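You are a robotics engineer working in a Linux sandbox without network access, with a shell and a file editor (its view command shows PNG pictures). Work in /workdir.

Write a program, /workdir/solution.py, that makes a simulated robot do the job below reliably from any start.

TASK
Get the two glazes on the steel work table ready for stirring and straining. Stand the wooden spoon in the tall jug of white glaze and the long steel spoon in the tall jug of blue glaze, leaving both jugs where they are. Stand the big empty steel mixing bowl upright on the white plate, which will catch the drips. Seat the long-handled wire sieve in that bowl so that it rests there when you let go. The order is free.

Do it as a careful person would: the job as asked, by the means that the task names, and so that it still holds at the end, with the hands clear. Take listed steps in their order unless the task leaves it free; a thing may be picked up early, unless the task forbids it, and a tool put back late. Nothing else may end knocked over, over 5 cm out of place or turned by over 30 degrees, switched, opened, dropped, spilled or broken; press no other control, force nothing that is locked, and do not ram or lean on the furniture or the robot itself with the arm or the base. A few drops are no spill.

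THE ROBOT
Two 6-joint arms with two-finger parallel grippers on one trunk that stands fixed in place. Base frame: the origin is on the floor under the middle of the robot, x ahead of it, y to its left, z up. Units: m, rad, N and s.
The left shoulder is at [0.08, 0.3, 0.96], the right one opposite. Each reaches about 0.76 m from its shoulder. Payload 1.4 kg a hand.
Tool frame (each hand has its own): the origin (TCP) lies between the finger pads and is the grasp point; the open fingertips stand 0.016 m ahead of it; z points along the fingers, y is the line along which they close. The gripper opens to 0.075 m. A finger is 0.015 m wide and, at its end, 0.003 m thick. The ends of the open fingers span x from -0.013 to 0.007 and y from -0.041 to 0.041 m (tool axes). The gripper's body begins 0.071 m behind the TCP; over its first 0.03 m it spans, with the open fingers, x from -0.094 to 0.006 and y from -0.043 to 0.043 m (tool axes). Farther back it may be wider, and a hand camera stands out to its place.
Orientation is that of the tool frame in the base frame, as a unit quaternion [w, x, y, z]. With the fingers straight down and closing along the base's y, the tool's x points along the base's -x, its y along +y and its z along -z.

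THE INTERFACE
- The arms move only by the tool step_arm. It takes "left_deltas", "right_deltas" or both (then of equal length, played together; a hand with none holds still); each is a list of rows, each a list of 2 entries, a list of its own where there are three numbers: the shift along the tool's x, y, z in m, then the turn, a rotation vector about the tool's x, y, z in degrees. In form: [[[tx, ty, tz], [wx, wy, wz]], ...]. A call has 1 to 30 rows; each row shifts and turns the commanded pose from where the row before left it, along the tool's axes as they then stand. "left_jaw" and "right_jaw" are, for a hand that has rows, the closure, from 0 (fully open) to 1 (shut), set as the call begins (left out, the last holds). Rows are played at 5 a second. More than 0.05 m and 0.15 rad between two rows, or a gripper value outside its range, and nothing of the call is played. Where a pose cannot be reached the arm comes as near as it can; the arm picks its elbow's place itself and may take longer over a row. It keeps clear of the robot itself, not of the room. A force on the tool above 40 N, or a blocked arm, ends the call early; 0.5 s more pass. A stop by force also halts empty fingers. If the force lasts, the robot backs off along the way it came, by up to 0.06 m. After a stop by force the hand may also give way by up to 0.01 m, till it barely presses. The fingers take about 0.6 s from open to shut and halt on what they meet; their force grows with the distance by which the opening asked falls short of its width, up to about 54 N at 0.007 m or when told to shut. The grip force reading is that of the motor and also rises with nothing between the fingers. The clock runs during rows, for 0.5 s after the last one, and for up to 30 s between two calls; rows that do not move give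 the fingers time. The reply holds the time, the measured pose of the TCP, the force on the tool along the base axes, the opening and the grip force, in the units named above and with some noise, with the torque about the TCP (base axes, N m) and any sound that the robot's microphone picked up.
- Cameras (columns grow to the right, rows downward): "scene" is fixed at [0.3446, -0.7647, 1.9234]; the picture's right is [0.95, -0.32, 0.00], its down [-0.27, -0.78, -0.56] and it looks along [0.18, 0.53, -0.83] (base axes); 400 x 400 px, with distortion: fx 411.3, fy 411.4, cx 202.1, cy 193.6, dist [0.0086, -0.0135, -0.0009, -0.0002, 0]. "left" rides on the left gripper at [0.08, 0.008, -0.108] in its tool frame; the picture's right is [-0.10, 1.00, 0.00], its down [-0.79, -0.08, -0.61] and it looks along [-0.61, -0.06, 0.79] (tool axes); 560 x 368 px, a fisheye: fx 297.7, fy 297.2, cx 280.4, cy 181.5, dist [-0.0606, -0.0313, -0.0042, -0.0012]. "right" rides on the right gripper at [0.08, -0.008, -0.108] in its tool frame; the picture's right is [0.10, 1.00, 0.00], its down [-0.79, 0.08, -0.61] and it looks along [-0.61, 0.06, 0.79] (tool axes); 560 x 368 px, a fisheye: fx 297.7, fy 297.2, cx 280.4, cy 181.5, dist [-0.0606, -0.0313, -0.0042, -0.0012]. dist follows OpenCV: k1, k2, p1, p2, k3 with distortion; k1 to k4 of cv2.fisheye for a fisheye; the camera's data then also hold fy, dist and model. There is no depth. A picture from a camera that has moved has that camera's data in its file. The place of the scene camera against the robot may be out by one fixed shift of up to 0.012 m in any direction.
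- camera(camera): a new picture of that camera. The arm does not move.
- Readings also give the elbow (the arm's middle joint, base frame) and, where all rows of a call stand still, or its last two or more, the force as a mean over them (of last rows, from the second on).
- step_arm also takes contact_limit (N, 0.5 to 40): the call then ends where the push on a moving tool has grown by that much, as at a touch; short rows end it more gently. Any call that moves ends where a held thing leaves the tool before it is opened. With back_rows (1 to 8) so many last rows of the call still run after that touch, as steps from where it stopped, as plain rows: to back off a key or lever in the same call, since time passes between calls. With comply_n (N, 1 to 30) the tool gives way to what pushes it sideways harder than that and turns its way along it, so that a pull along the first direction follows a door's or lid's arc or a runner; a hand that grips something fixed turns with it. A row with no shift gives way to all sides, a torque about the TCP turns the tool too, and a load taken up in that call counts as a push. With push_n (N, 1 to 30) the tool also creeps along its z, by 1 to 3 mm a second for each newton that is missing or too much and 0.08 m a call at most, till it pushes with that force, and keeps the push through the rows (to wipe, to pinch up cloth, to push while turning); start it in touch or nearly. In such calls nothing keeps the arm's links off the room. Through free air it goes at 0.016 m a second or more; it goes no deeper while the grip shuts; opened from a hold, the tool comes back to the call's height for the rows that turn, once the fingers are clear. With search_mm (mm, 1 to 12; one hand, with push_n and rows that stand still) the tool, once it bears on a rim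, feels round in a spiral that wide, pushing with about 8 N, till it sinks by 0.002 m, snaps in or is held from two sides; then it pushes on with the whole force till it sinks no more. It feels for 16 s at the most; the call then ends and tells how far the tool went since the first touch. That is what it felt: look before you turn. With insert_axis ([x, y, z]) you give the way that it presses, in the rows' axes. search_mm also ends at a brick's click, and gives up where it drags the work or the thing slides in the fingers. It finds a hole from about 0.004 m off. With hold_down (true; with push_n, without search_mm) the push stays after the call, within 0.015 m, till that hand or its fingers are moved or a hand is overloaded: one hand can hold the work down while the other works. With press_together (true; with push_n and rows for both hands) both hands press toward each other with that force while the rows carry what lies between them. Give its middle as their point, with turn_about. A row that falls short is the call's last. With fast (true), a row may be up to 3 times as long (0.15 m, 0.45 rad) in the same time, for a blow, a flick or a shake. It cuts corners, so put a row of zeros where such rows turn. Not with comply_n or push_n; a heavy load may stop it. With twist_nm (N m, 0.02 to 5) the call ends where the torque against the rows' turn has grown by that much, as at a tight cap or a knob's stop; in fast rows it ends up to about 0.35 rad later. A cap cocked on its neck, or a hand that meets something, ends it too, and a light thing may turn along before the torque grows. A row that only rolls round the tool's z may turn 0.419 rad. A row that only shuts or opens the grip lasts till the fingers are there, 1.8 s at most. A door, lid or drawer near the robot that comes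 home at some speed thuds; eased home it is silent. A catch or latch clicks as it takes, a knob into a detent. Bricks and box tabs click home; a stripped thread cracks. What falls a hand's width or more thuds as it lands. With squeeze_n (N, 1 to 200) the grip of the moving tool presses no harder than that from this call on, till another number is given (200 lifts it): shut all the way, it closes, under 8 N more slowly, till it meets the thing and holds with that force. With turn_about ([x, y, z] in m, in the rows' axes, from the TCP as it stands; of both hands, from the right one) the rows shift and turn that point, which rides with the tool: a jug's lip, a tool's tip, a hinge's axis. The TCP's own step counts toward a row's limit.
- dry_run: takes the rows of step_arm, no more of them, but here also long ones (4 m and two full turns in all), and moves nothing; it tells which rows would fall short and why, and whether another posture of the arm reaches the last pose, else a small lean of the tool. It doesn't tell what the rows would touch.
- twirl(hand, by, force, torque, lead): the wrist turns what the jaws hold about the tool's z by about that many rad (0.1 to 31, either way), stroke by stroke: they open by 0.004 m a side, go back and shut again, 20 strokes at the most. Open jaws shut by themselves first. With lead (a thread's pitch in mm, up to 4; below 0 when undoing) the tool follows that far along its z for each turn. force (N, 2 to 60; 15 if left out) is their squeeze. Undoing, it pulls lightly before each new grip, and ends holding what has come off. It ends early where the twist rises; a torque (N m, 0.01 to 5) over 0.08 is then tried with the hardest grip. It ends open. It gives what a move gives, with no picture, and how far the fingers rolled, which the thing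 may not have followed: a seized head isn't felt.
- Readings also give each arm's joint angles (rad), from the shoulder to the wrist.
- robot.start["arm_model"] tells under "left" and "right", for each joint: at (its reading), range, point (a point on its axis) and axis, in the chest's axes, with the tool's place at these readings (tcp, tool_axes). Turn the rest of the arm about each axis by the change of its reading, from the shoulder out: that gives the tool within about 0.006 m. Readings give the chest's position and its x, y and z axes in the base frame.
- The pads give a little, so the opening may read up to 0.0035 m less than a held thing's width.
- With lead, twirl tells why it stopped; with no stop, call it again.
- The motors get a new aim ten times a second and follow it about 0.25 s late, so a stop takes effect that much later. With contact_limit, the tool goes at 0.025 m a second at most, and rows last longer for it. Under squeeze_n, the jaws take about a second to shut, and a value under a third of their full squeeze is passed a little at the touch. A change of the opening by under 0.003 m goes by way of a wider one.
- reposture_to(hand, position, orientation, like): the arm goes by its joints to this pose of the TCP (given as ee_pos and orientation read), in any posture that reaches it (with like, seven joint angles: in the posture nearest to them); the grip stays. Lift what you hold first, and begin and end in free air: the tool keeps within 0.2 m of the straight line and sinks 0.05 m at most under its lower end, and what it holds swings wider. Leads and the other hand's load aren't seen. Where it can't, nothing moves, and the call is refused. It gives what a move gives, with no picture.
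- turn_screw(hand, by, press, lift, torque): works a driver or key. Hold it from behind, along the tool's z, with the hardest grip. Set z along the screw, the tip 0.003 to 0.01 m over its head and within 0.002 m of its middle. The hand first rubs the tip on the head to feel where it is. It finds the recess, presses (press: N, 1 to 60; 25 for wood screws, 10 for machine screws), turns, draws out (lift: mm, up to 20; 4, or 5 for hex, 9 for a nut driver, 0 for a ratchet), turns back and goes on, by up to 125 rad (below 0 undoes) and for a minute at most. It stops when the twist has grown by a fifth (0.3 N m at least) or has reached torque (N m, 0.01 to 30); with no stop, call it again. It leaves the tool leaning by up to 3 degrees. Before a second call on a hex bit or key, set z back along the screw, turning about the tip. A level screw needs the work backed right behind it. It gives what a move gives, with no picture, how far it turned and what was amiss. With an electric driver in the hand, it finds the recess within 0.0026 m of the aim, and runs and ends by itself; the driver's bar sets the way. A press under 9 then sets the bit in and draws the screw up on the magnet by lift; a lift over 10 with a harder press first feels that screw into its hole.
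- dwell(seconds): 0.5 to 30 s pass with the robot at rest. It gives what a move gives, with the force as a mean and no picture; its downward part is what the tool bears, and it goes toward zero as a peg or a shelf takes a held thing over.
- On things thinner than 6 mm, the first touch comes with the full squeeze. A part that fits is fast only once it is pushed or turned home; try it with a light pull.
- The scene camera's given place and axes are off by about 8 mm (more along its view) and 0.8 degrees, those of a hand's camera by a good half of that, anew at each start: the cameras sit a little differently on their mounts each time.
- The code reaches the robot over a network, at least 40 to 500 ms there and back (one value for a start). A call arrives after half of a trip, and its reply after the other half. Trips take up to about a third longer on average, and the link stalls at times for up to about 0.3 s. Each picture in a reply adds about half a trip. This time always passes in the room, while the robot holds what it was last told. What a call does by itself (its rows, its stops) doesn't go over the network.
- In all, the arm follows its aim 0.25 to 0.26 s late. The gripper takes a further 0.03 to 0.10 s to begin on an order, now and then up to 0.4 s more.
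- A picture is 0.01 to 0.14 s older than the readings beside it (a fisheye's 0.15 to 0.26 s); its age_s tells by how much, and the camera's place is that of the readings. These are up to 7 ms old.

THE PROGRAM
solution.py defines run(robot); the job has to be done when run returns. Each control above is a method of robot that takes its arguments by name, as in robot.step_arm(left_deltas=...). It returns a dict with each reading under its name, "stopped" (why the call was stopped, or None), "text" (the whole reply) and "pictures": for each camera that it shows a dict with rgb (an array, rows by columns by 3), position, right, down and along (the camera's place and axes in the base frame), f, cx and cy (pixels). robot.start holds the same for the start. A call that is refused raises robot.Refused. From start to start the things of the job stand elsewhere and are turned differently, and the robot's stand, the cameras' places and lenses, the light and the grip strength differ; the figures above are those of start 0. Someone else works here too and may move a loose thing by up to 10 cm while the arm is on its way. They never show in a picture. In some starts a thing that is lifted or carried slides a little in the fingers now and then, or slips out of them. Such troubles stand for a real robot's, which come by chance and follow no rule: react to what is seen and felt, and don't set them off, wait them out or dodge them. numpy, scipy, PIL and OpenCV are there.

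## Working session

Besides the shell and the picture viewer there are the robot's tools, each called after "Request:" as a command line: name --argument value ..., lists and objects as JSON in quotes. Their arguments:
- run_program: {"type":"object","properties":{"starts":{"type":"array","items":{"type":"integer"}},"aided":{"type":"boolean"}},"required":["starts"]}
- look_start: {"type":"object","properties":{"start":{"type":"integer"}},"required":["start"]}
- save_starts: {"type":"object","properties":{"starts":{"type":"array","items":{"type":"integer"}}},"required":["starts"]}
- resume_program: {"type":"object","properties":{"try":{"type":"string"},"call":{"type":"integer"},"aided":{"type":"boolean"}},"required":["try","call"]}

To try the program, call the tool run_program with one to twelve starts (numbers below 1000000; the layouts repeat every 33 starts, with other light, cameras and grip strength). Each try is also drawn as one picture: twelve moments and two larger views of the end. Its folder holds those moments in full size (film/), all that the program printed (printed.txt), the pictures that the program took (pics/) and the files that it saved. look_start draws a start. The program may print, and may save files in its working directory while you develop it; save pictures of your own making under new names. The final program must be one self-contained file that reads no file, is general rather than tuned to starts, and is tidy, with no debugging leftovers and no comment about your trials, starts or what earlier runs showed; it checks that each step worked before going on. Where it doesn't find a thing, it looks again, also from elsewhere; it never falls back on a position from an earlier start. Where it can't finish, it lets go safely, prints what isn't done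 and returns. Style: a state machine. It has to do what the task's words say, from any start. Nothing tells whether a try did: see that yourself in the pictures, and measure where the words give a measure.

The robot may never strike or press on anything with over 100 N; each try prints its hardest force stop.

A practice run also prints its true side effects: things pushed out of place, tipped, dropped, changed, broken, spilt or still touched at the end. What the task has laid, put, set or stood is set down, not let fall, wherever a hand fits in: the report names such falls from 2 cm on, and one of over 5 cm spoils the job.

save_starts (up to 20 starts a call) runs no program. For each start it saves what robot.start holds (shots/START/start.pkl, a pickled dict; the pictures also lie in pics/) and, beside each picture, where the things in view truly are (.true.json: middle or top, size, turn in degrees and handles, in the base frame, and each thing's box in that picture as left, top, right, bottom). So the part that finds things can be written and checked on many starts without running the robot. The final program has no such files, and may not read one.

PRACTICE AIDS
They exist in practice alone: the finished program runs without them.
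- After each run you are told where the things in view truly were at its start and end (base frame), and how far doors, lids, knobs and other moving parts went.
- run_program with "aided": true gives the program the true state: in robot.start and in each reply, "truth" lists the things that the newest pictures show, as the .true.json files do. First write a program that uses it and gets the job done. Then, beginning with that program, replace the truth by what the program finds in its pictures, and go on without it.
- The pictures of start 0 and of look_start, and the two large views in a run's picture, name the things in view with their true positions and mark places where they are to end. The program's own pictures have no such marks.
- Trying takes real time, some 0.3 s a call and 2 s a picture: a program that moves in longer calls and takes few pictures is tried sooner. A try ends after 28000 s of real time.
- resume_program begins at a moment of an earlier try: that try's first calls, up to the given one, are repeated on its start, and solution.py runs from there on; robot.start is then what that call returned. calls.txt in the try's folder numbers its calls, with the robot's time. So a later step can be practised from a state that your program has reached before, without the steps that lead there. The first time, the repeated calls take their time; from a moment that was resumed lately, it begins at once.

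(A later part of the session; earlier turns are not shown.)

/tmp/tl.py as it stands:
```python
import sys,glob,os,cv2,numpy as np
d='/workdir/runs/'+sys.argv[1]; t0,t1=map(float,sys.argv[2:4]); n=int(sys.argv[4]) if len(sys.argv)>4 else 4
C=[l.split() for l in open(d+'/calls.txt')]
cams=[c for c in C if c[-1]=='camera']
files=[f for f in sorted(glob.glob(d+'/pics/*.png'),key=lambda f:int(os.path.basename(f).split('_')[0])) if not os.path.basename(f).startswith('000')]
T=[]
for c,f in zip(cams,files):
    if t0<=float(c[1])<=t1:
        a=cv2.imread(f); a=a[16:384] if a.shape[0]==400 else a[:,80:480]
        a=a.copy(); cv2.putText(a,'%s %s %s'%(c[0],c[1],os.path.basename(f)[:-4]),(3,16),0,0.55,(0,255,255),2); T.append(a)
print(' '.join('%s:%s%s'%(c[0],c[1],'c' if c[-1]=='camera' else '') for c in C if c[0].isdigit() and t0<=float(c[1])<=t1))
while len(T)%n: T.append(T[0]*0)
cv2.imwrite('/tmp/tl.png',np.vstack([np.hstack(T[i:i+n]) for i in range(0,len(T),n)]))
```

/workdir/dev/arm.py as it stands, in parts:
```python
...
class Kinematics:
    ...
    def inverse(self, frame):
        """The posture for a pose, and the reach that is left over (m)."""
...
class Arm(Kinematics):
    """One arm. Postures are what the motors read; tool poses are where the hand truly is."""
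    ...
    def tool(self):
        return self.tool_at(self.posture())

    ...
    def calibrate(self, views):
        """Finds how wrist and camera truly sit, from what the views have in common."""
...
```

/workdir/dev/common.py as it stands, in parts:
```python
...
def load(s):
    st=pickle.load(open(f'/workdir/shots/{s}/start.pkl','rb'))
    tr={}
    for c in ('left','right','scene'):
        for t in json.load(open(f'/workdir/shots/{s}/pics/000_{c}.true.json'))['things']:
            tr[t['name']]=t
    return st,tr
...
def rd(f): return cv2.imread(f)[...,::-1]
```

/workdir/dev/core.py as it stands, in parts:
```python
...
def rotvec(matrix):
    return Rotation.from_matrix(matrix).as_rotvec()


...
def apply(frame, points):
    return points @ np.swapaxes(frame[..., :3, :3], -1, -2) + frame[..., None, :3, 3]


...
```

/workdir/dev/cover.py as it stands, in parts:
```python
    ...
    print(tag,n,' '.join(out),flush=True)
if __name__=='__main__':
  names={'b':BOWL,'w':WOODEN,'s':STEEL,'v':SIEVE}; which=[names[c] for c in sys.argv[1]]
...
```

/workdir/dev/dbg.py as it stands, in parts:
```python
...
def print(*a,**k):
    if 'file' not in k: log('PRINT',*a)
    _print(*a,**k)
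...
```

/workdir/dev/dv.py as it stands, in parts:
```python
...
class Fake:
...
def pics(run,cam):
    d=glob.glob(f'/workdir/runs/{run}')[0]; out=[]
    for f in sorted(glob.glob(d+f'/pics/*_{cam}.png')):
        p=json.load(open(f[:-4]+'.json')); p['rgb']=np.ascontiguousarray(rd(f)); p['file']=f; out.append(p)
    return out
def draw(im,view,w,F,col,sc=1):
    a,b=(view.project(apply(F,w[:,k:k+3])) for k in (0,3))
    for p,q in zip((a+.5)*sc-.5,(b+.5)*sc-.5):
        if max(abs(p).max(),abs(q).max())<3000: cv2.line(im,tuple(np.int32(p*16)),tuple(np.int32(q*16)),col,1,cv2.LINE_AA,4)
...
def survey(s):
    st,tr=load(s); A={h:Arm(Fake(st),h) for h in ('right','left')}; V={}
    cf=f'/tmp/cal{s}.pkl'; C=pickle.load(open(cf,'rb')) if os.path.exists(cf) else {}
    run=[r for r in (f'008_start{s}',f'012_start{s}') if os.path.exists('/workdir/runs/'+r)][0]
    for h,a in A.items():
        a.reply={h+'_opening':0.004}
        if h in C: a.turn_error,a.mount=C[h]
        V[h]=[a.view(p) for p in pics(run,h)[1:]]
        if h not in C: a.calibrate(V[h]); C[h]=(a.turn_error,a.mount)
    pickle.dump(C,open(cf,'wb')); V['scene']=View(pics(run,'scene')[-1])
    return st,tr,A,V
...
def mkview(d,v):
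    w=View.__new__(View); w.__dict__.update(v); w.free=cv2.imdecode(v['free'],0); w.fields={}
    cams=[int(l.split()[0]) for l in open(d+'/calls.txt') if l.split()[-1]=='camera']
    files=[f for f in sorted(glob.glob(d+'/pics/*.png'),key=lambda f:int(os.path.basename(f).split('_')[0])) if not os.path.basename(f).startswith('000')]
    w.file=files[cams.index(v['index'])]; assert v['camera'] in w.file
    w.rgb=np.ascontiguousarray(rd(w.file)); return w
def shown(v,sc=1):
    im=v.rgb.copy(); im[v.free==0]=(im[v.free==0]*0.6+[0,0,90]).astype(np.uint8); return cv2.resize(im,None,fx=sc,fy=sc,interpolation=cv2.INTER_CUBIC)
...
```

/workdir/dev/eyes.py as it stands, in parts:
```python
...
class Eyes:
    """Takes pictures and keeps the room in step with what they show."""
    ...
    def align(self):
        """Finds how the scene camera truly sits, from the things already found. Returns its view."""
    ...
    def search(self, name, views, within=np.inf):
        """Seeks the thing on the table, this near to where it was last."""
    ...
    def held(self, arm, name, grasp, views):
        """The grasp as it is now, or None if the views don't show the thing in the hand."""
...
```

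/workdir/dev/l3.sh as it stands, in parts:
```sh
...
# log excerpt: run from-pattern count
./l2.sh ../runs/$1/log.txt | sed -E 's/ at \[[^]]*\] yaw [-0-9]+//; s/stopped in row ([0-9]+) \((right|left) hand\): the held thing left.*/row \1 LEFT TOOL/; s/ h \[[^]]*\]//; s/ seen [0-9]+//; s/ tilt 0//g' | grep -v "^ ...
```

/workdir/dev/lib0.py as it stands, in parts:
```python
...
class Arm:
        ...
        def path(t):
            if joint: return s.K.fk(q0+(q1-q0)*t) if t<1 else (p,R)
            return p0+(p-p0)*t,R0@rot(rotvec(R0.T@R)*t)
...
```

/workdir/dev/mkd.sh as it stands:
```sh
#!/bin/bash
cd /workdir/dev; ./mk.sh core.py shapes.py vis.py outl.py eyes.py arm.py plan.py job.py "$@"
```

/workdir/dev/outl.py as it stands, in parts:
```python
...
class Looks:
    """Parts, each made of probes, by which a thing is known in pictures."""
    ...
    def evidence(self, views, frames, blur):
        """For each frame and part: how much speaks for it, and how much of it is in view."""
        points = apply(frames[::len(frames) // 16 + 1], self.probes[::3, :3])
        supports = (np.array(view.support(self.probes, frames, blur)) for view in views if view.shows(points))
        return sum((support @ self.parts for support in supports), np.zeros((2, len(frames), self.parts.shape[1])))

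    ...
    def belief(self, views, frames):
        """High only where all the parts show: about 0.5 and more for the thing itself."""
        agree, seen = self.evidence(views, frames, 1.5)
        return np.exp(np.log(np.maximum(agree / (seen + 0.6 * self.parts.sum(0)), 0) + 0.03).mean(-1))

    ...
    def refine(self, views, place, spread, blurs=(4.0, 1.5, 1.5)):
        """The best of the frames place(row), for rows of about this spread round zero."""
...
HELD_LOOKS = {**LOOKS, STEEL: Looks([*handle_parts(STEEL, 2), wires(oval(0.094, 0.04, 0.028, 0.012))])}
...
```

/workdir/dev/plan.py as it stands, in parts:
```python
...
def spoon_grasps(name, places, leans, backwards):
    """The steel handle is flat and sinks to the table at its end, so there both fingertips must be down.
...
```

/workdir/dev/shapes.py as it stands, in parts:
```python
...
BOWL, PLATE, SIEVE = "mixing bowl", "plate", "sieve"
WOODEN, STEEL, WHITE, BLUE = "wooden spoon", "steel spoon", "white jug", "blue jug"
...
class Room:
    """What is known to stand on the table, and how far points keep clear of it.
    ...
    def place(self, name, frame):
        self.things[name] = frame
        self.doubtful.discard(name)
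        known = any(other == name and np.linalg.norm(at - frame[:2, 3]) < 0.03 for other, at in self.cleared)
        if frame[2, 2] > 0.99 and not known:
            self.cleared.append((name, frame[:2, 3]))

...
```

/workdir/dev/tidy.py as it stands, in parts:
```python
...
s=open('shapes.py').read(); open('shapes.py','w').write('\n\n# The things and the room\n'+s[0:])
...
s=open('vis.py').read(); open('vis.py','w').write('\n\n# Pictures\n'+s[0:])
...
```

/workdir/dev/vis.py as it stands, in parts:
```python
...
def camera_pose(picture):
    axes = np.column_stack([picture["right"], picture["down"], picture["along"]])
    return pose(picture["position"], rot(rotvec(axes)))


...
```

View /tmp/tl.png

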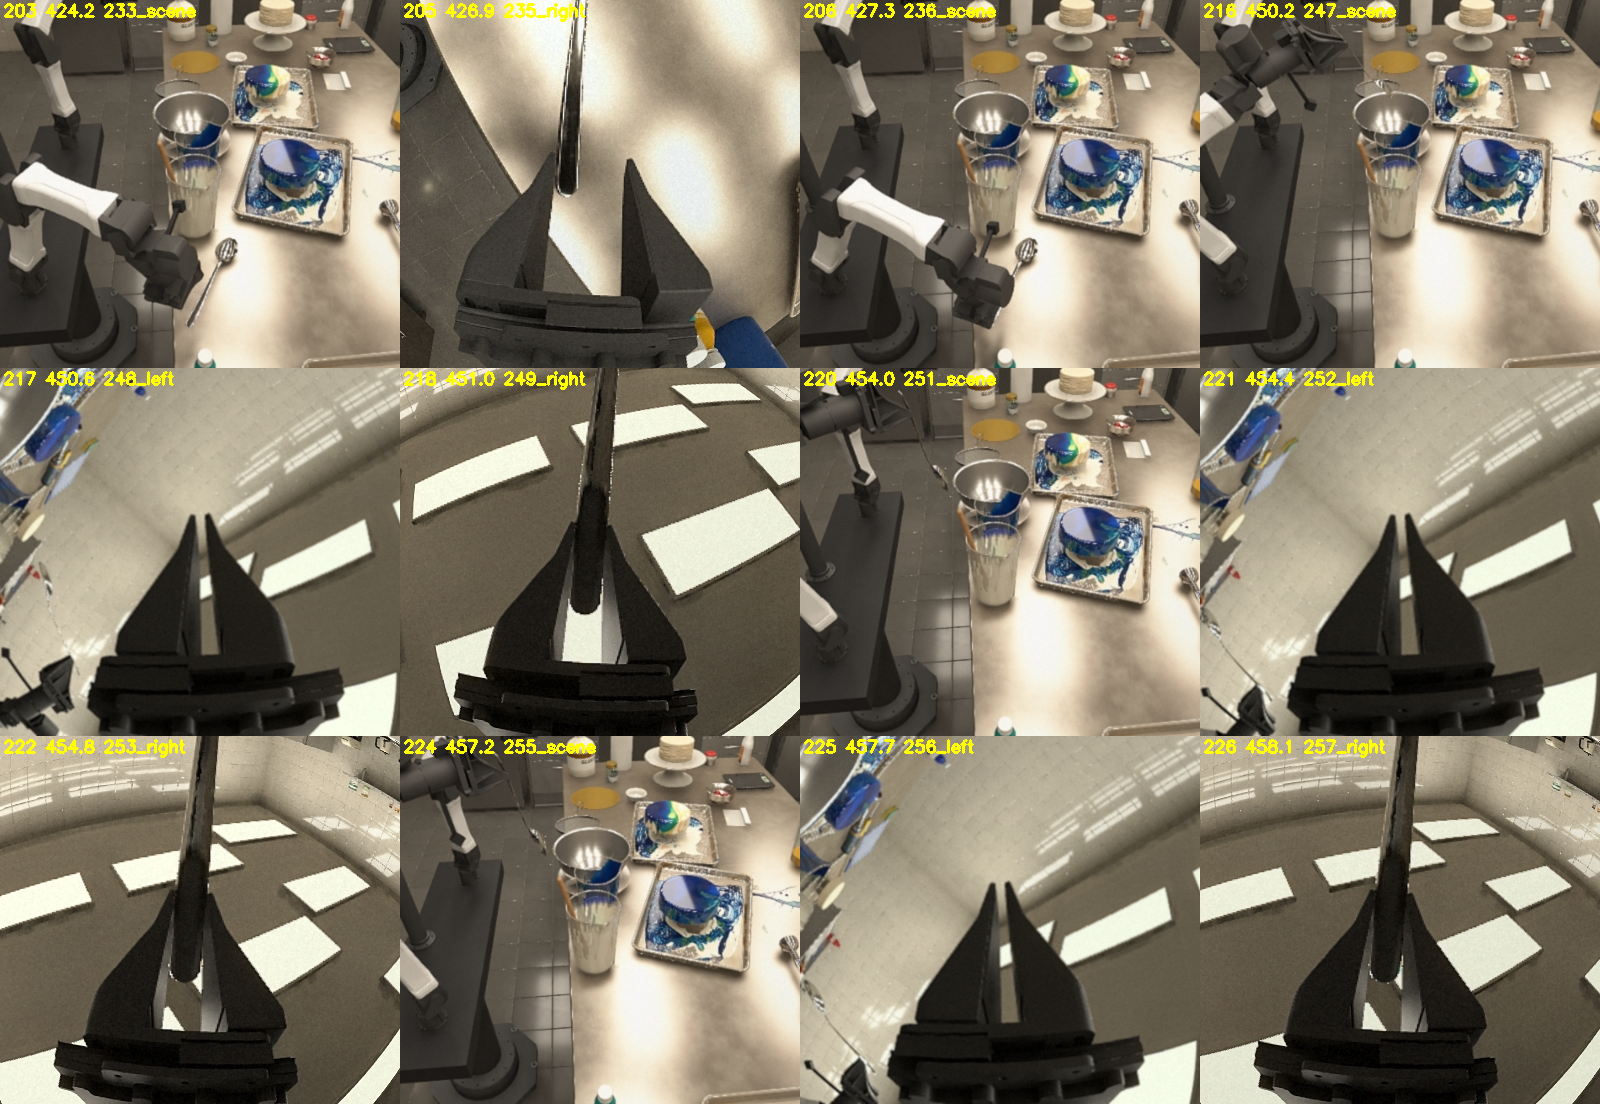

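```bash
cd /workdir/dev; ./mkd.sh dbg.py
```

```text
(no output)
```

Request:
run_program --starts '[1044,1045]' --aided true

```text
start 1044: the program ran to its end; ended at 644 s after 308 calls; force stops 0; side effects: none; picture: runs/048_start1044/film.png
truly, at the start (base frame, m): wooden spoon middle [0.46, -0.43, 0.908], turned 90.0 degrees; white glaze jug middle [0.482, -0.201, 1.002], turned -75.0 degrees; serving spoon middle [0.52, -0.45, 0.911], turned 90.0 degrees; blue glaze jug middle [0.492, -0.068, 1.0], turned 16.0 degrees; steel mixing bowl middle [0.65, -0.45, 0.962], turned 90.0 degrees; plate top [0.515, 0.16, 0.905], turned 90.0 degrees; sieve middle [0.537, 0.48, 0.946], turned -89.0 degrees; white plate middle [0.515, 0.16, 0.913], turned 90.0 degrees; teal gel colour middle [0.478, -0.647, 0.956], turned 85.0 degrees; large sponge crumb middle [0.492, 0.012, 0.904], turned 110.0 degrees; lid middle [0.478, -0.647, 1.008], turned 85.0 degrees; egg yellow gel colour middle [0.49, -0.699, 0.956], turned 100.0 degrees; lid middle [0.49, -0.699, 1.008], turned 100.0 degrees; white gel colour middle [0.478, -0.751, 0.956], turned 115.0 degrees
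truly, at the end (base frame, m): wooden spoon middle [0.442, -0.213, 1.049], turned -7.0 degrees; white glaze jug middle [0.482, -0.201, 1.002], turned -75.0 degrees; serving spoon middle [0.496, -0.033, 1.032], turned -79.0 degrees; blue glaze jug middle [0.492, -0.068, 1.0], turned 16.0 degrees; steel mixing bowl middle [0.51, 0.18, 0.967], turned 137.0 degrees; plate top [0.515, 0.16, 0.905], turned 90.0 degrees; sieve middle [0.485, 0.098, 0.992], turned -108.0 degrees; lid middle [0.478, -0.647, 1.008], turned 85.0 degrees; lid middle [0.49, -0.699, 1.008], turned 100.0 degrees; teal gel colour middle [0.478, -0.647, 0.956], turned 85.0 degrees; lid middle [0.478, -0.751, 1.008], turned 115.0 degrees
AIM: the steel spoon is not where it was

start 1045: the program ran to its end; ended at 594 s after 288 calls; force stops 0; side effects: none; picture: runs/048_start1045/film.png
truly, at the start (base frame, m): wooden spoon middle [0.46, -0.38, 0.908], turned 90.0 degrees; white glaze jug middle [0.482, -0.151, 1.002], turned -75.0 degrees; serving spoon middle [0.52, -0.4, 0.911], turned 90.0 degrees; blue glaze jug middle [0.492, -0.018, 1.0], turned 16.0 degrees; steel mixing bowl middle [0.65, -0.4, 0.962], turned 90.0 degrees; sieve middle [0.477, 0.522, 0.946], turned 86.0 degrees; teal gel colour middle [0.478, -0.597, 0.956], turned 85.0 degrees; white plate middle [0.515, 0.21, 0.913], turned 90.0 degrees; egg yellow gel colour middle [0.49, -0.649, 0.956], turned 100.0 degrees; white gel colour middle [0.478, -0.701, 0.956], turned 115.0 degrees; lid middle [0.478, -0.597, 1.008], turned 85.0 degrees; lid middle [0.49, -0.649, 1.008], turned 100.0 degrees; lid middle [0.478, -0.701, 1.008], turned 115.0 degrees; red rubber spatula middle [0.534,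 -0.817, 1.02], turned 101.0 degrees; utensil crock middle [0.54, -0.84, 0.98], turned 90.0 degrees; white rubber spatula middle [0.547, -0.863, 1.02], turned 99.0 degrees
truly, at the end (base frame, m): wooden spoon middle [0.445, -0.187, 1.05], turned 20.0 degrees; white glaze jug middle [0.482, -0.151, 1.002], turned -75.0 degrees; serving spoon middle [0.528, -0.002, 1.027], turned -161.0 degrees; blue glaze jug middle [0.492, -0.018, 1.0], turned 16.0 degrees; steel mixing bowl middle [0.496, 0.226, 0.967], turned 124.0 degrees; sieve middle [0.49, 0.31, 0.991], turned 98.0 degrees; lid middle [0.478, -0.597, 1.008], turned 85.0 degrees; lid middle [0.49, -0.649, 1.008], turned 100.0 degrees; lid middle [0.478, -0.701, 1.008], turned 115.0 degrees; teal gel colour middle [0.478, -0.597, 0.956], turned 85.0 degrees
```

```bash
cd /workdir/dev; cp bak25/solution.py ../solution.py; for s in 1044 1045; do echo == $s; grep -E "^(CARRY|ALIGN|PLACE|VERIFY|RECOVER) steel|(plan|over) |MOVED|PRINT|STOP|held steel|recheck blue|search (steel|blue)|standing steel|aligned" ../runs/048_start$s/log.txt | sed -E 's/ +/ /g' | cut -c1-200 | head -44; done
```

```text
== 1044
 search blue jug True 0.51 at [ 0.51 -0.054 0.9 ] yaw 15 tilt 0 ERR [0. 9. 0.] true yaw 16 tilt 0 age 0 4.2s
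 search steel spoon True 0.89 at [ 0.529 -0.442 0.9 ] yaw 90 tilt 0 ERR [ 9. 8. -1.] h [9. 8. 0.] true yaw 90 tilt 0 age 0 4.8s
 aligned scene [-1. 1. 2.] [ 0.2 0.2 -0.7]
 plan right direct [-0.103 0.06 0.1 ] [ 0.48 0.54 -0.69] [-18. 34. 48. 76. 41. -77.] 0.2s
 over change inf [ 50. 39. 42. 59. 23. -44.] 0.5s
 over change 0.07 [ 51. 39. 39. 63. 20. -42.] 0.1s
 plan right direct [-0.101 0. 0.019] [-0.17 -0.05 -0.98] [-31. 47. 38. 89. -7. 55.] 0.8s
 !!MOVED steel spoon [0.52, -0.45, 0.911] 90.0 0 -> [0.556, -0.506, 0.911] 85.0 14 calls 92 93
 over change inf [ 25. -21. 133. -43. -24. -13.] 0.3s
 over change 0.03 [ 25. -21. 134. -44. -24. -15.] 0.0s
 plan right TURN [-0.001 0. 0.02 ] [ 0. -0.1 -0.99] [ -12. 44. 44. 87. 1. -106.] 1.5s
PRINT AIM: the steel spoon is not where it was
RECOVER steel spoon call 132 t 302.2
 search steel spoon True 0.99 at [ 0.567 -0.499 0.9 ] yaw 85 tilt 0 ERR [11. 7. -1.] h [12. 7. -1.] true yaw 85 tilt 14 age 0 3.0s
 plan right TURN [-0.001 0. 0.022] [ 0. -0.26 -0.97] [ -18. 50. 34. 82. 3. -107.] 1.4s
 search steel spoon True 0.89 at [ 0.529 -0.422 0.9 ] yaw 57 tilt 0 ERR [11. 9. -1.] h [11. 10. -1.] true yaw 58 tilt 17 age 0 3.0s
 plan right direct [-0.086 0. 0.02 ] [ 0.26 -0. -0.97] [-35. 48. 40. 93. 15. 84.] 0.2s
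CARRY steel spoon call 194 t 422.4
 over change inf [26. -4. 96. 9. 9. -5.] 0.3s
ALIGN steel spoon call 197 t 434.5
 held steel spoon 0.38 shift [-12. 5. 0.] turn [86. 4. 22.] open 0.0017 at [ 0.444 -0.103 1.315] yaw 31 tilt 93 ERR [ 4. 2. -9.] h [ 5. -5. -10.] true yaw 7 tilt 101 age 0 0.4s
 recheck blue jug 1.15 seen 350 at [ 0.511 -0.056 0.9 ] yaw 15 tilt 0 ERR [2. 7. 0.] true yaw 16 tilt 0 age 0
 over change 0.15 [ 28. 2. 89. 12. 14. -14.] 0.1s
 held steel spoon 0.42 shift [-4. -1. -1.] turn [-0. 1. -0.] open 0.0017 at [ 0.458 -0.083 1.316] yaw 17 tilt 103 ERR [ 2. -2. -6.] h [ 3. -10. -6.] true yaw -7 tilt 111 age 0 0.4s
 recheck blue jug 1.15 seen 351 at [ 0.511 -0.056 0.9 ] yaw 15 tilt 0 ERR [1. 7. 0.] true yaw 16 tilt 0 age 0
 over change 0.04 [ 28. 1. 90. 10. 14. -13.] 0.0s
PLACE steel spoon call 204 t 438.2
VERIFY steel spoon call 211 t 456.4
 recheck blue jug 1.15 seen 1602 at [ 0.512 -0.055 0.9 ] yaw 15 tilt 0 ERR [2. 8. 0.] true yaw 16 tilt 0 age 0
 standing steel spoon 0.58 at [ 0.506 -0.033 1.034] yaw -74 tilt 105 ERR [ 2. 6. -1.] h [ 2. 3. -1.] true yaw -79 tilt 109 age 0
 plan left direct [ 0.051 -0.063 0.059] [-0.03 0.32 -0.95] [21. 27. 62. 74. -6. 74.] 0.3s
 over change inf [-20. 12. 73. 71. -17. 56.] 0.0s
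 over change 0.15 [-18. 15. 73. 70. -26. 48.] 0.0s
 over change 0.03 [-19. 15. 73. 69. -25. 48.] 0.0s
 !!MOVED mixing bowl [0.511, 0.179, 0.967] 135.0 0 -> [0.511, 0.175, 0.97] 135.0 3 calls 255 256
 !!MOVED mixing bowl [0.511, 0.175, 0.97] 135.0 3 -> [0.51, 0.179, 0.968] 137.0 1 calls 256 257
 recheck blue jug 0.70 seen 1483 at [ 0.513 -0.055 0.9 ] yaw 15 tilt 0 ERR [3. 8. 0.] true yaw 16 tilt 0 age 0
 standing steel spoon 0.48 at [ 0.506 -0.035 1.034] yaw -77 tilt 106 ERR [ 2. 4. -1.] h [ 2. 3. -1.] true yaw -79 tilt 109 age 0
== 1045
 search blue jug True 0.42 at [ 0.509 -0.02 0.9 ] yaw 90 tilt 0 ERR [ 17. -21. 0.] true yaw 16 tilt 0 age 0 4.4s
 search steel spoon True 0.84 at [ 0.523 -0.398 0.9 ] yaw 89 tilt 0 ERR [ 3. 2. -1.] h [2. 2. 0.] true yaw 90 tilt 0 age 0 4.5s
 aligned scene [ 4. -3. 8.] [ 0.1 -1.1 -0.7]
 plan right direct [-0.103 0.06 0.1 ] [ 0.51 0.62 -0.6 ] [-15. 24. 66. 62. 45. -63.] 0.2s
 !!MOVED mixing bowl [0.65, -0.4, 0.962] 90.0 0 -> [0.642, -0.416, 0.968] 84.0 8 calls 64 65
 over change inf [ 51. 45. 34. 59. 30. -39.] 0.4s
 over change 0.12 [ 48. 47. 34. 55. 37. -33.] 0.1s
 over change 0.02 [ 48. 48. 33. 55. 38. -34.] 0.1s
 plan right direct [-0.101 0. 0.019] [-0.17 -0.05 -0.98] [-26. 41. 48. 88. -8. 67.] 1.0s
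 over change inf [ -1. -17. 129. -44. 35. 16.] 0.3s
 over change 0.08 [ -0. -15. 134. -48. 34. 14.] 0.0s
 plan right TURN [-0.001 0. 0.022] [ 0.17 -0.17 -0.97] [-11. 41. 47. 87. 11. -97.] 1.6s
 search steel spoon True 0.88 at [ 0.52 -0.356 0.9 ] yaw 60 tilt 0 ERR [ 5. 9. -1.] h [6. 9. 0.] true yaw 60 tilt 0 age 0 3.1s
 plan right direct [-0.086 0. 0.02 ] [ 0.26 -0. -0.97] [-29. 39. 56. 88. 15. 94.] 0.3s
CARRY steel spoon call 180 t 385.1
 over change inf [33. 0. 89. 13. -4. 2.] 0.3s
ALIGN steel spoon call 183 t 397.2
 held steel spoon 0.24 shift [-4. -1. -3.] turn [ 1. 2. -1.] open 0.0157 at [ 0.457 -0.057 1.319] yaw 32 tilt 123 ERR [ 22. -1. -19.] h [ 23. -0. -18.] true yaw 31 tilt 126 age 0 0.4s
 recheck blue jug 0.97 seen 290 at [ 0.509 -0.018 0.9 ] yaw 90 tilt 0 ERR [ 17. -19. 0.] true yaw 16 tilt 0 age 0
 over change 0.10 [33. 3. 84. 19. -3. 3.] 0.0s
 held steel spoon 0.30 shift [ 1. 1. -10.] turn [ 2. -1. -1.] open 0.0157 at [ 0.455 -0.056 1.304] yaw 30 tilt 120 ERR [ 16. -8. -22.] h [ 16. -7. -22.] true yaw 33 tilt 122 age 0 0.4s
 recheck blue jug 0.97 seen 290 at [ 0.509 -0.018 0.9 ] yaw 90 tilt 0 ERR [ 17. -18. 0.] true yaw 16 tilt 0 age 0
 over change 0.06 [32. 5. 82. 20. 0. 4.] 0.0s
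PLACE steel spoon call 190 t 400.6
VERIFY steel spoon call 196 t 417.6
 recheck blue jug 0.97 seen 1349 at [ 0.509 -0.02 0.9 ] yaw 90 tilt 0 ERR [ 17. -20. 0.] true yaw 16 tilt 0 age 0
 standing steel spoon 0.35 at [ 0.534 -0.006 1.034] yaw -178 tilt 101 ERR [ 11. -13. 5.] h [ 11. -17. 5.] true yaw -161 tilt 68 age 0
 plan left direct [0.051 0.063 0.059] [-0.03 -0.32 -0.95] [ 40. 25. 66. 74. -15. -14.] 0.2s
 over change inf [ -5. 8. 81. 68. 22. -50.] 0.3s
 over change 0.09 [ -6. 4. 85. 63. 23. -47.] 0.0s
 recheck blue jug 0.51 seen 1200 at [ 0.508 -0.02 0.9 ] yaw 90 tilt 0 ERR [ 16. -20. 0.] true yaw 16 tilt 0 age 0
 standing steel spoon 0.33 at [ 0.536 -0.002 1.032] yaw -164 tilt 87 ERR [ 10. -11. 6.] h [ 8. -12. 6.] true yaw -161 tilt 68 age 0
```

```bash
cd /workdir/dev; export OMP_NUM_THREADS=1; cat > replay.py <<'EOF'
from dv import *
def replay_setup(run):
    d='/workdir/runs/'+run; st,_=load(0)
    C=[l.split() for l in open(d+'/calls.txt')]; cams=[c for c in C if c[-1]=='camera']
    files=sorted(glob.glob(d+'/pics/*.png'),key=lambda f:int(os.path.basename(f).split('_')[0]))
    def pic(f):
        p=json.load(open(f[:-4]+'.json')); p['rgb']=np.ascontiguousarray(rd(f)); p['cam']=f[:-4].split('_')[-1]; return p
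    first=[f for f in files if os.path.basename(f).startswith('000')]; files=[f for f in files if f not in first]
    P={int(c[0]):f for c,f in zip(cams,files)}
    class R: pass
    A={h:Arm(Fake(st),h) for h in ('right','left')}; A['right'].other,A['left'].other=A['left'],A['right']
    for a in A.values():
        a.reply={a.hand+'_opening':0.004}; a.q=a.parked; a.posture=lambda a=a:a.q
    rob=R(); room=Room(); e=Eyes(rob,list(A.values()),room)
    def look(n):
        p=pic(P[n]); rob.camera=lambda camera:{'pictures':{camera:p}}
        a=A.get(p['cam'])
        if a: a.q=a.inverse(camera_pose(p)@np.linalg.inv(a.built_mount))[0]
        v=e.look(a); v.cam=p['cam']; return v
    cf=f'/tmp/rp_{run}.pkl'; ns=sorted(P)
    if os.path.exists(cf):
        S=pickle.load(open(cf,'rb'))
        for h,a in A.items(): a.turn_error,a.mount=S[h]
        e.correction=S['corr']
        for n,F in S['things'].items(): room.place(n,F)
    else:
        views=[]
        for h,idx in (('right',ns[:12]),('left',ns[12:22])):
            own=[look(n) for n in idx]; A[h].calibrate(own); views+=own; A[h].q=A[h].parked
        for n in (BOWL,BLUE,PLATE,SIEVE,WHITE,WOODEN,STEEL): e.search(n,views)
        p=pic(P[ns[22]]); rob.camera=lambda camera:{'pictures':{camera:p}}; e.align()
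        pickle.dump(dict({h:(a.turn_error,a.mount) for h,a in A.items()},corr=e.correction,things=room.things),open(cf,'wb'))
    return A,e,room,look,P
if __name__=='__main__':
    import sys
    A,e,room,look,P=replay_setup(sys.argv[1])
    print({h:np.degrees(a.turn_error) for h,a in A.items()},{n:(F[:2,3]*1000).round() for n,F in room.things.items()})
EOF
(python3 replay.py 047_start1044 > /tmp/r1044.txt 2>&1 &); time python3 replay.py 047_start1045; sleep 3; cat /tmp/r1044.txt; grep calibrated ../runs/048_start104?/log.txt; sed -n '/^class Looks/,/^def overhangs/p' outl.py | head -150; grep -n "HELD_LOOKS" -B1 -A3 outl.py
```

```text
{'right': array([ 0.76,  3.59,  0.33, -1.53]), 'left': array([-0.94, -1.94,  1.82,  1.33])} {'mixing bowl': array([ 635., -388.]), 'blue jug': array([508., -19.]), 'plate': array([503., 213.]), 'sieve': array([466., 461.]), 'white jug': array([ 485., -173.]), 'wooden spoon': array([ 464., -374.]), 'steel spoon': array([ 521., -397.])}
{'right': array([-0.14,  1.19,  0.33,  3.44]), 'left': array([-0.48,  1.97,  0.83, -2.66])} {'mixing bowl': array([ 656., -441.]), 'blue jug': array([509., -55.]), 'plate': array([510., 167.]), 'sieve': array([534., 534.]), 'white jug': array([ 489., -211.]), 'wooden spoon': array([ 466., -423.]), 'steel spoon': array([ 528., -442.])}
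../runs/048_start1044/log.txt:  calibrated right [-0.1  1.1  0.1  3.6]
../runs/048_start1044/log.txt:  calibrated left [-0.3  1.9  0.7 -2.6]
../runs/048_start1045/log.txt:  calibrated right [ 0.9  3.6  0.5 -1.7]
../runs/048_start1045/log.txt:  calibrated left [-1.3 -1.8  2.   1.2]
class Looks:
    """Parts, each made of probes, by which a thing is known in pictures."""

    def __init__(self, parts):
        self.probes = np.vstack(parts)
        self.parts = np.repeat(np.eye(len(parts)), [len(part) for part in parts], 0)

    def evidence(self, views, frames, blur):
        """For each frame and part: how much speaks for it, and how much of it is in view."""
        points = apply(frames[::len(frames) // 16 + 1], self.probes[::3, :3])
        supports = (np.array(view.support(self.probes, frames, blur)) for view in views if view.shows(points))
        return sum((support @ self.parts for support in supports), np.zeros((2, len(frames), self.parts.shape[1])))

    def match(self, views, frames, blur):
        agree, seen = self.evidence(views, frames, blur).sum(-1)
        return agree / (seen + 0.3 * len(self.probes))

    def belief(self, views, frames):
        """High only where all the parts show: about 0.5 and more for the thing itself."""
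        agree, seen = self.evidence(views, frames, 1.5)
        return np.exp(np.log(np.maximum(agree / (seen + 0.6 * self.parts.sum(0)), 0) + 0.03).mean(-1))

    def plausibility(self, views, frame):
        """Like the belief, but parts that are out of view don't count against the frame."""
        agree, seen = self.evidence(views, frame[None], 1.5)[:, 0]
        weight = seen / (seen + 0.3 * self.parts.sum(0))
        return np.exp(weight @ np.log(np.maximum(agree / (seen + 1e-3), 0) + 0.03) / max(weight.sum(), 2.0))

    def refine(self, views, place, spread, blurs=(4.0, 1.5, 1.5)):
        """The best of the frames place(row), for rows of about this spread round zero."""
        row, spread = np.zeros(len(spread)), np.array(spread, float)
        views = [view for view in views if view.shows(apply(place(row[None]), self.probes[:, :3])) > 0.05]
        for step, blur in enumerate(blurs if views else ()):
            row = maximise(lambda rows: self.match(views, place(rows), blur) - 0.01 * ((rows / spread) ** 2).sum(1),
                           row, spread / 2.5 ** step, 3, 12 * len(spread) + 18)
        return place(row[None])[0]

    def best_fit(self, views, frames, vary, spread, favour=1.0):
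        """Refines each of the frames. Returns the best one and the belief in it; the first counts favour times."""
        frames = np.array([self.refine(views, vary(frame), spread) for frame in frames])
        beliefs = self.belief(views, frames)
        best = 0 if favour * beliefs[0] >= beliefs.max() else beliefs.argmax()
        return frames[best], beliefs[best]

    def best_few(self, views, frames, count=3):
        """The frames that match best, no two of them much alike."""
        scores, points, few = self.match(views, frames, 2.5), apply(frames, self.probes[::5, :3]), []
        for _ in range(count):
            few.append(scores.argmax())
            scores[np.linalg.norm(points - points[few[-1]], axis=-1).max(1) < 0.02] = -np.inf
        return frames[few]

    def likely_places(self, views, yaws, count, allowed):
        """Frames on the table where the upper probes agree best with the views."""
        top = self.probes[self.probes[:, 2] > self.probes[:, 2].max() - 0.04]
        field = np.sum([view.from_above(round(top[:, 2].mean(), 2)) for view in views], 0)
        seen = field[..., 4:]
        field = np.dstack([field[..., :2] / np.sqrt(2 * seen + 2), field[..., 2:4] / (seen + 1e-3)])
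        cells, cue, scores = CELLS[::2, ::2], np.int32(top[:, 7]), []
        for yaw in yaws:
            a, b = (apply(turned(2, yaw), ends) / 0.004 + 60 for ends in (top[:, :3], top[:, 3:6]))
            across = 2 * bearing(b - a)
            side = np.cross(unit(b - a), UP) * top[:, 6:7] / 0.004
            kernel = np.zeros((121, 121, 4), np.float32)
            edges = [((a + b) / 2 + sign * side, channel, 0.5 * (cue == EDGE) * wave(across))
                     for sign in (1, -1) for channel, wave in enumerate((np.cos, np.sin))]
            for place, channel, weight in edges + [(a, cue, 1.0 * (cue != EDGE)), (b, cue, -1.0 * (cue != EDGE))]:
                np.add.at(kernel, (np.int32(place[:, 1] + 0.5), np.int32(place[:, 0] + 0.5), channel), weight)
            scores.append(sum(cv2.filter2D(field[..., i], -1, kernel[..., i]) for i in {0, 1, *cue}))
        scores, places = np.where(allowed(cells) & (seen[..., 0] > 0.5), scores, -np.inf), []
        for _ in range(count):
            turn, row, column = np.unravel_index(scores.argmax(), scores.shape)
            places.append(pose(cells[row, column], np.eye(3)) @ turned(2, yaws[turn]))
            alike = np.cos(np.radians(np.subtract(yaws, yaws[turn]))) > 0.9
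            scores[alike, max(row - 10, 0):row + 11, max(column - 10, 0):column + 11] = -np.inf
        return places


def on_table(frame):
    """Shifts (m) and turns (degrees) a frame on the table's top."""
    return lambda rows: moved(rows[:, 0], rows[:, 1], 0) @ frame @ turned(2, rows[:, 2])


def nudged(pivot):
    """Shifts (m) and turns (degrees) a frame along and about the pivot's axes."""
    back = np.linalg.inv(pivot)
    return lambda frame: lambda rows: pivot @ pose(rows[:, :3], rot(np.radians(rows[:, 3:]))) @ back @ frame


WOODEN_HANDLE = [(-0.148, 0, 0.006), (0.064, 0, 0.008)]
STEEL_HANDLE = [(-0.133, 0.002, 0.002), (-0.127, 0.008, 0.002), (-0.08, 0.008, 0.008), (0.05, 0.004, 0.018)]
LOOKS = {
    BOWL: Looks([*np.split(wires(ring(0.1243, 0.122, 72), 0.0025), 4), wires(ring(0.057, 0.005, 16), 0.0, 0.03)]),
    PLATE: Looks([*np.split(wires(ring(0.1275, 0.025, 72)), 4),
                  steps(BUSY, ring(0.1275, 0.025, 16)[:, 0], ring(0.05, 0.005, 16)[:, 0])]),
    BLUE: Looks([*jug_looks(0.0644, 0.2, 0.056, 0.063),
                 *np.split(steps(WARM, ring(0.12, 0.0, 12)[:, 0], ring(0.035, 0.063, 12)[:, 0]), 2),
                 steps(WARM, ring(0.12, 0.0, 12)[:, 0], ring(0.035, 0.19, 12)[:, 0])]),
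    WHITE: Looks(jug_looks(0.067, 0.204, 0.0615, 0.04)),
    SIEVE: Looks(sieve_looks()),
    WOODEN: Looks(spoon_looks(WARM, wires(chain(WOODEN_HANDLE), 0.0055, 0.008), -0.149, 0.107, 0.044, 0.024)),
    STEEL: Looks(spoon_looks(BUSY, wires(mirrored(STEEL_HANDLE)), -0.134, 0.094, 0.04, 0.028)),
}
RIM_LOOKS = Looks(np.array_split(np.vstack(sieve_looks()[:2]), 4))
JUG_HANDLE = Looks([wires(chain([(-0.095, 0, 0.06), (-0.095, 0, 0.165)]), 0.006),
                    wires(chain([(-0.07, 0, 0.187), (-0.093, 0, 0.187)]), 0.002, 0.005),
                    wires(mirrored([(0.08, 0, 0.201), (0.056, 0.034, 0.201)]), 0.001, 0.005)])
BOTTLE_LOOKS = Looks([*np.split(wires(ring(0.014, 0.116, 16)), 2), wires(chain([(0, 0, 0.01), (0, 0, 0.08)]), 0.021),
                      wires(chain([(0, 0, 0.1), (0, 0, 0.116)]), 0.014, 0.005)])


def overhangs(name, frame):
168-
169:HELD_LOOKS = {**LOOKS, STEEL: Looks([*handle_parts(STEEL, 2), wires(oval(0.094, 0.04, 0.028, 0.012))])}
170-NECK = np.array([(0.068, -0.008, 0.008), (0.068, 0.008, 0.008), (0.062, 0, 0.01), (0.072, 0, 0.006)] * 2)
171-STANDING_LOOKS = {
172-    WOODEN: Looks(handle_parts(WOODEN, 4)[:3]),
real	0m36.148s
user	0m33.479s
sys	0m2.203s
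```

```bash
cd /workdir/dev; python3 /tmp/tl.py 047_start1044 385 432 | cut -c1-600
```

```text
174:386.6 175:389.8 176:390.1c 177:392.4 178:392.8c 179:397.3 180:397.6c 181:399.8 182:400.2c 183:404.8 184:405.1c 185:407.4 186:407.7c 187:413.7 188:414.0c 189:414.4c 190:415.0c 191:424.1 192:425.6 193:427.1 194:428.5 195:429.9 196:430.2c 197:430.7c
```

View /tmp/tl.png

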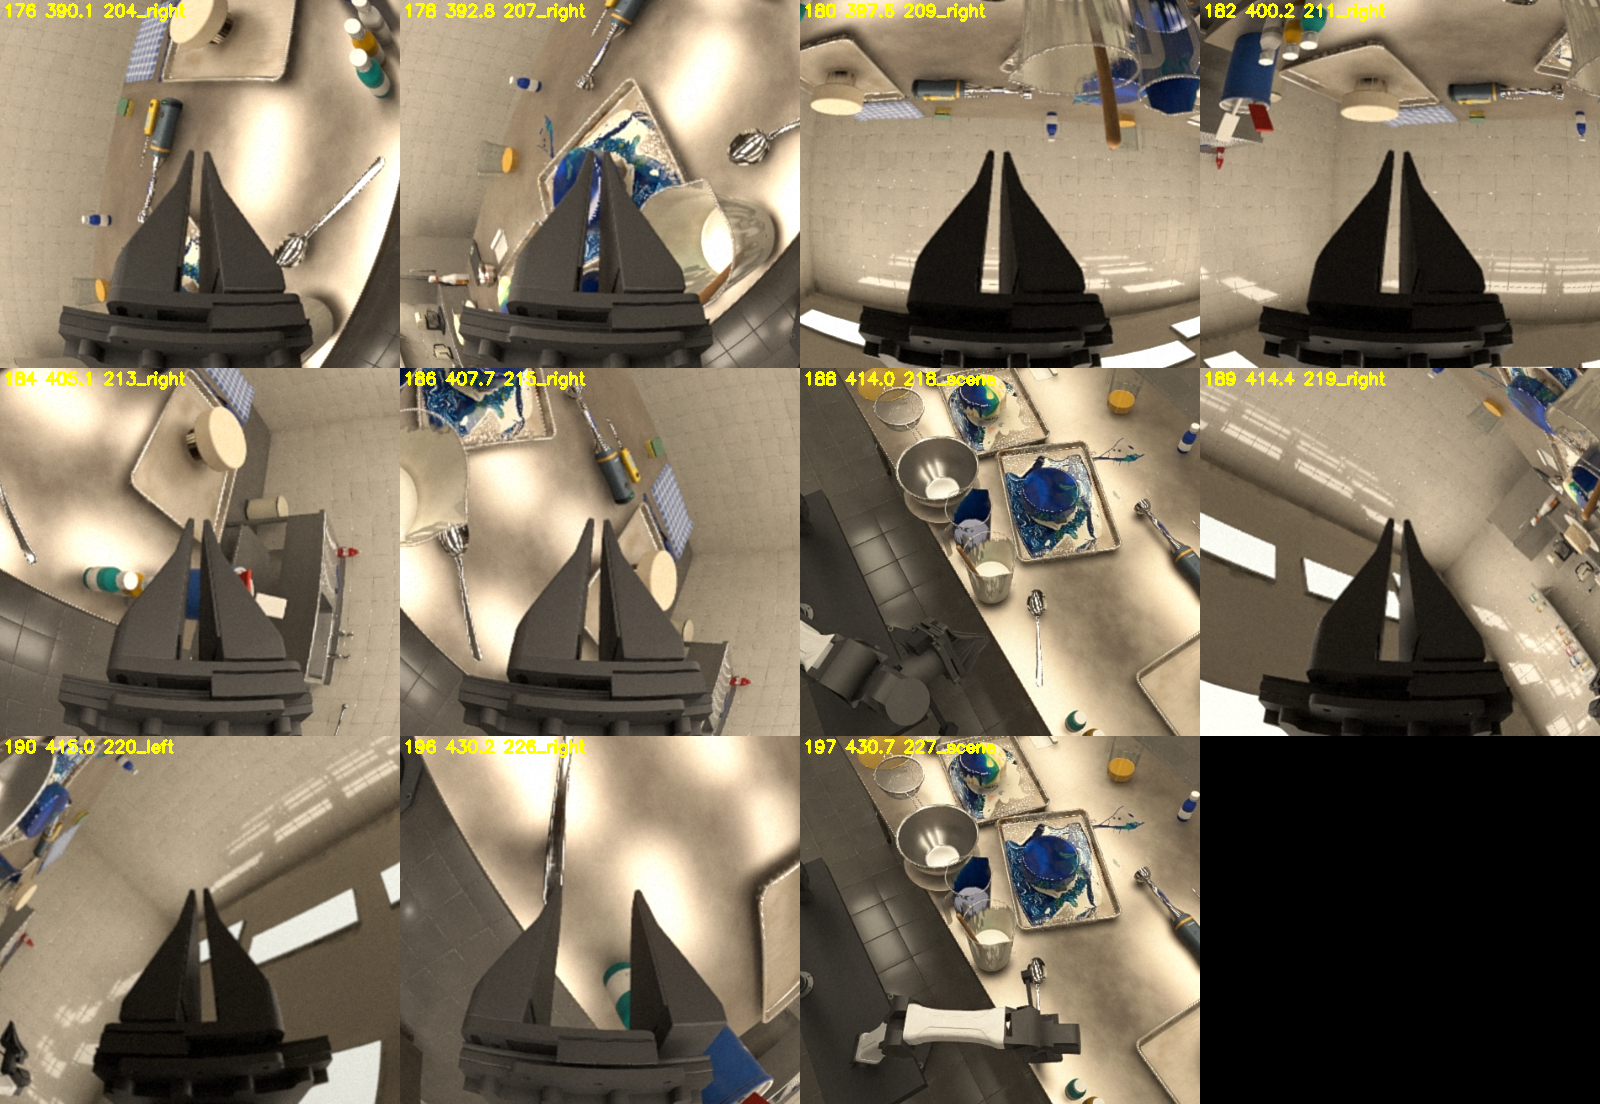

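```bash
cd /workdir/dev; export OMP_NUM_THREADS=1; cat > rp2.py <<'EOF'
from replay import *
A,e,room,look,P=replay_setup('047_start1045'); arm=A['right']
arm.reply={'right_opening':0.0157}
g,c=spoon_grasps(STEEL,(0.22,),(-15.,),(0,)); grasp=g[c.argmin()]; g0=grasp
_b=Looks.best_fit
def bf(s,views,frames,vary,spread,favour=1.0):
    fr=np.array([s.refine(views,vary(f),spread) for f in frames]); b=s.belief(views,fr)
    for f,x in zip(fr,b):
        d=np.linalg.inv(np.linalg.inv(g0))@np.linalg.inv(arm.tool())@f if 0 else np.linalg.inv(arm.tool())@f@g0
        print('   %.2f'%x,'head',(apply(f,np.array([[0.134,0,0.01]]))[0]*1000).round(),'shift',(d[:3,3]*1000).round(),'turn',np.degrees(rotvec(d[:3,:3])).round(),[ (v.cam,(s.evidence([v],f[None],1.5)[0,0]).round(0).tolist(),s.evidence([v],f[None],1.5)[1,0].round(0).tolist()) for v in views])
    bf.fr=fr
    return _b(s,views,frames,vary,spread,favour)
Looks.best_fit=bf
rows=[]
for ns in ((216,217,218),(220,221,222),(224,225,226)):
    r=look(ns[2]); l=look(ns[1]); s=look(ns[0]); r=look(ns[2]); views=[s,l,r]
    print(ns,np.degrees(arm.q).round()); before=arm.tool()@np.linalg.inv(g0)
    grasp=e.held(arm,STEEL,grasp,views); F=arm.tool()@np.linalg.inv(grasp); T=[]
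    for v in views:
        im=shown(v,2)
        for f,col in ((before,(0,255,0)),(F,(255,0,0))): draw(im,v,HELD_LOOKS[STEEL].probes[::2],f,col,2)
        T.append({'scene':im[:400,:400],'left':im[336:736,:400],'right':im[:400,360:760]}[v.cam])
    rows.append(np.hstack(T))
cv2.imwrite('/tmp/rp.png',np.vstack(rows)[...,::-1])
EOF
python3 rp2.py; python3 - <<'EOF'
C=[l.split() for l in open('/workdir/runs/047_start1044/calls.txt')]
print(' '.join('%s:%s%s'%(c[0],c[1],'c' if c[-1]=='camera' else '') for c in C if c[0].isdigit() and 430<=float(c[1])<=475))
EOF
```

```text
(216, 217, 218) [ 37. -15.  73.  16. -15.   4.]
   0.20 head [ 523.  -12. 1204.] shift [-3. -1.  2.] turn [ 0. -1. -0.] [('scene', [2.0, 2.0, -1.0], [7.0, 16.0, 14.0]), ('left', [-0.0, 2.0, 6.0], [6.0, 16.0, 20.0]), ('right', [3.0, 6.0, 0.0], [4.0, 7.0, 0.0])]
   0.26 head [ 515.  -19. 1258.] shift [-44.  -2. -21.] turn [ -1. -10.   1.] [('scene', [3.0, 3.0, 5.0], [8.0, 10.0, 15.0]), ('left', [0.0, 1.0, 5.0], [0.0, 11.0, 20.0]), ('right', [0.0, 12.0, 0.0], [0.0, 12.0, 0.0])]
   0.26 head [ 496.  -28. 1250.] shift [-53.  -1. -21.] turn [-0. -4.  1.] [('scene', [4.0, 2.0, 0.0], [10.0, 9.0, 15.0]), ('left', [0.0, 3.0, 6.0], [0.0, 10.0, 20.0]), ('right', [-0.0, 10.0, 0.0], [0.0, 10.0, 0.0])]
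   0.28 head [ 633.   30. 1309.] shift [23.  1. 35.] turn [ -0. -39.   1.] [('scene', [-1.0, 11.0, 9.0], [12.0, 16.0, 17.0]), ('left', [1.0, -0.0, -1.0], [13.0, 16.0, 20.0]), ('right', [12.0, 5.0, 0.0], [10.0, 8.0, 0.0])]
(220, 221, 222) [ 32. -12.  40.  63.  -0.   0.]
   0.28 head [ 517.   -6. 1254.] shift [25.  0. 32.] turn [ -1. -39.   3.] [('scene', [1.0, 0.0, 8.0], [10.0, 16.0, 15.0]), ('left', [0.0, 1.0, 2.0], [6.0, 16.0, 20.0]), ('right', [10.0, 10.0, 0.0], [10.0, 8.0, 0.0])]
   0.20 head [ 368. -115. 1226.] shift [-48.  -0. -14.] turn [ 0.  6. -0.] [('scene', [1.0, 6.0, 4.0], [8.0, 11.0, 18.0]), ('left', [0.0, 12.0, 3.0], [0.0, 11.0, 20.0]), ('right', [0.0, 10.0, 0.0], [0.0, 10.0, 0.0])]
   0.20 head [ 367. -110. 1202.] shift [-25.  -2. -11.] turn [1. 6. 2.] [('scene', [0.0, 7.0, 2.0], [8.0, 15.0, 17.0]), ('left', [0.0, 12.0, 6.0], [0.0, 15.0, 20.0]), ('right', [0.0, 7.0, 0.0], [2.0, 10.0, 0.0])]
   0.27 head [ 418.  -92. 1091.] shift [91. -2. 23.] turn [ 3.  2. -0.] [('scene', [2.0, 4.0, 6.0], [15.0, 16.0, 15.0]), ('left', [3.0, 7.0, 10.0], [16.0, 16.0, 20.0]), ('right', [3.0, 0.0, 0.0], [6.0, 0.0, 0.0])]
(224, 225, 226) [32. -9. 33. 68. -1. -0.]
   0.25 head [ 513.  -14. 1265.] shift [27.  0. 31.] turn [ -1. -39.   3.] [('scene', [0.0, 0.0, 7.0], [10.0, 16.0, 15.0]), ('left', [-0.0, -0.0, 3.0], [4.0, 16.0, 20.0]), ('right', [10.0, 9.0, 0.0], [11.0, 7.0, 0.0])]
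   0.28 head [ 375. -114. 1230.] shift [-35.  -1. -18.] turn [1. 2. 0.] [('scene', [1.0, 3.0, 7.0], [7.0, 13.0, 18.0]), ('left', [0.0, 12.0, 8.0], [0.0, 13.0, 20.0]), ('right', [0.0, 10.0, 0.0], [0.0, 10.0, 0.0])]
   0.27 head [ 378. -112. 1219.] shift [-24.  -1. -16.] turn [0. 1. 0.] [('scene', [1.0, 3.0, 8.0], [7.0, 15.0, 17.0]), ('left', [0.0, 12.0, 7.0], [0.0, 15.0, 20.0]), ('right', [0.0, 8.0, 0.0], [0.0, 10.0, 0.0])]
   0.26 head [ 373. -109. 1192.] shift [ 1. -1. -8.] turn [1. 5. 2.] [('scene', [0.0, 5.0, 1.0], [7.0, 16.0, 17.0]), ('left', [3.0, 9.0, 7.0], [3.0, 16.0, 20.0]), ('right', [2.0, 3.0, 0.0], [4.0, 6.0, 0.0])]
196:430.2c 197:430.7c 198:433.2 199:434.8 200:435.1c 201:435.6c 202:437.4 203:438.9 204:440.3 205:442.1 206:444.7 207:446.7 208:450.1 209:457.2 210:458.6 211:458.9c 212:459.4c 213:459.8c 214:462.4 215:464.0 216:467.4 217:470.8 218:472.6 219:474.6
```

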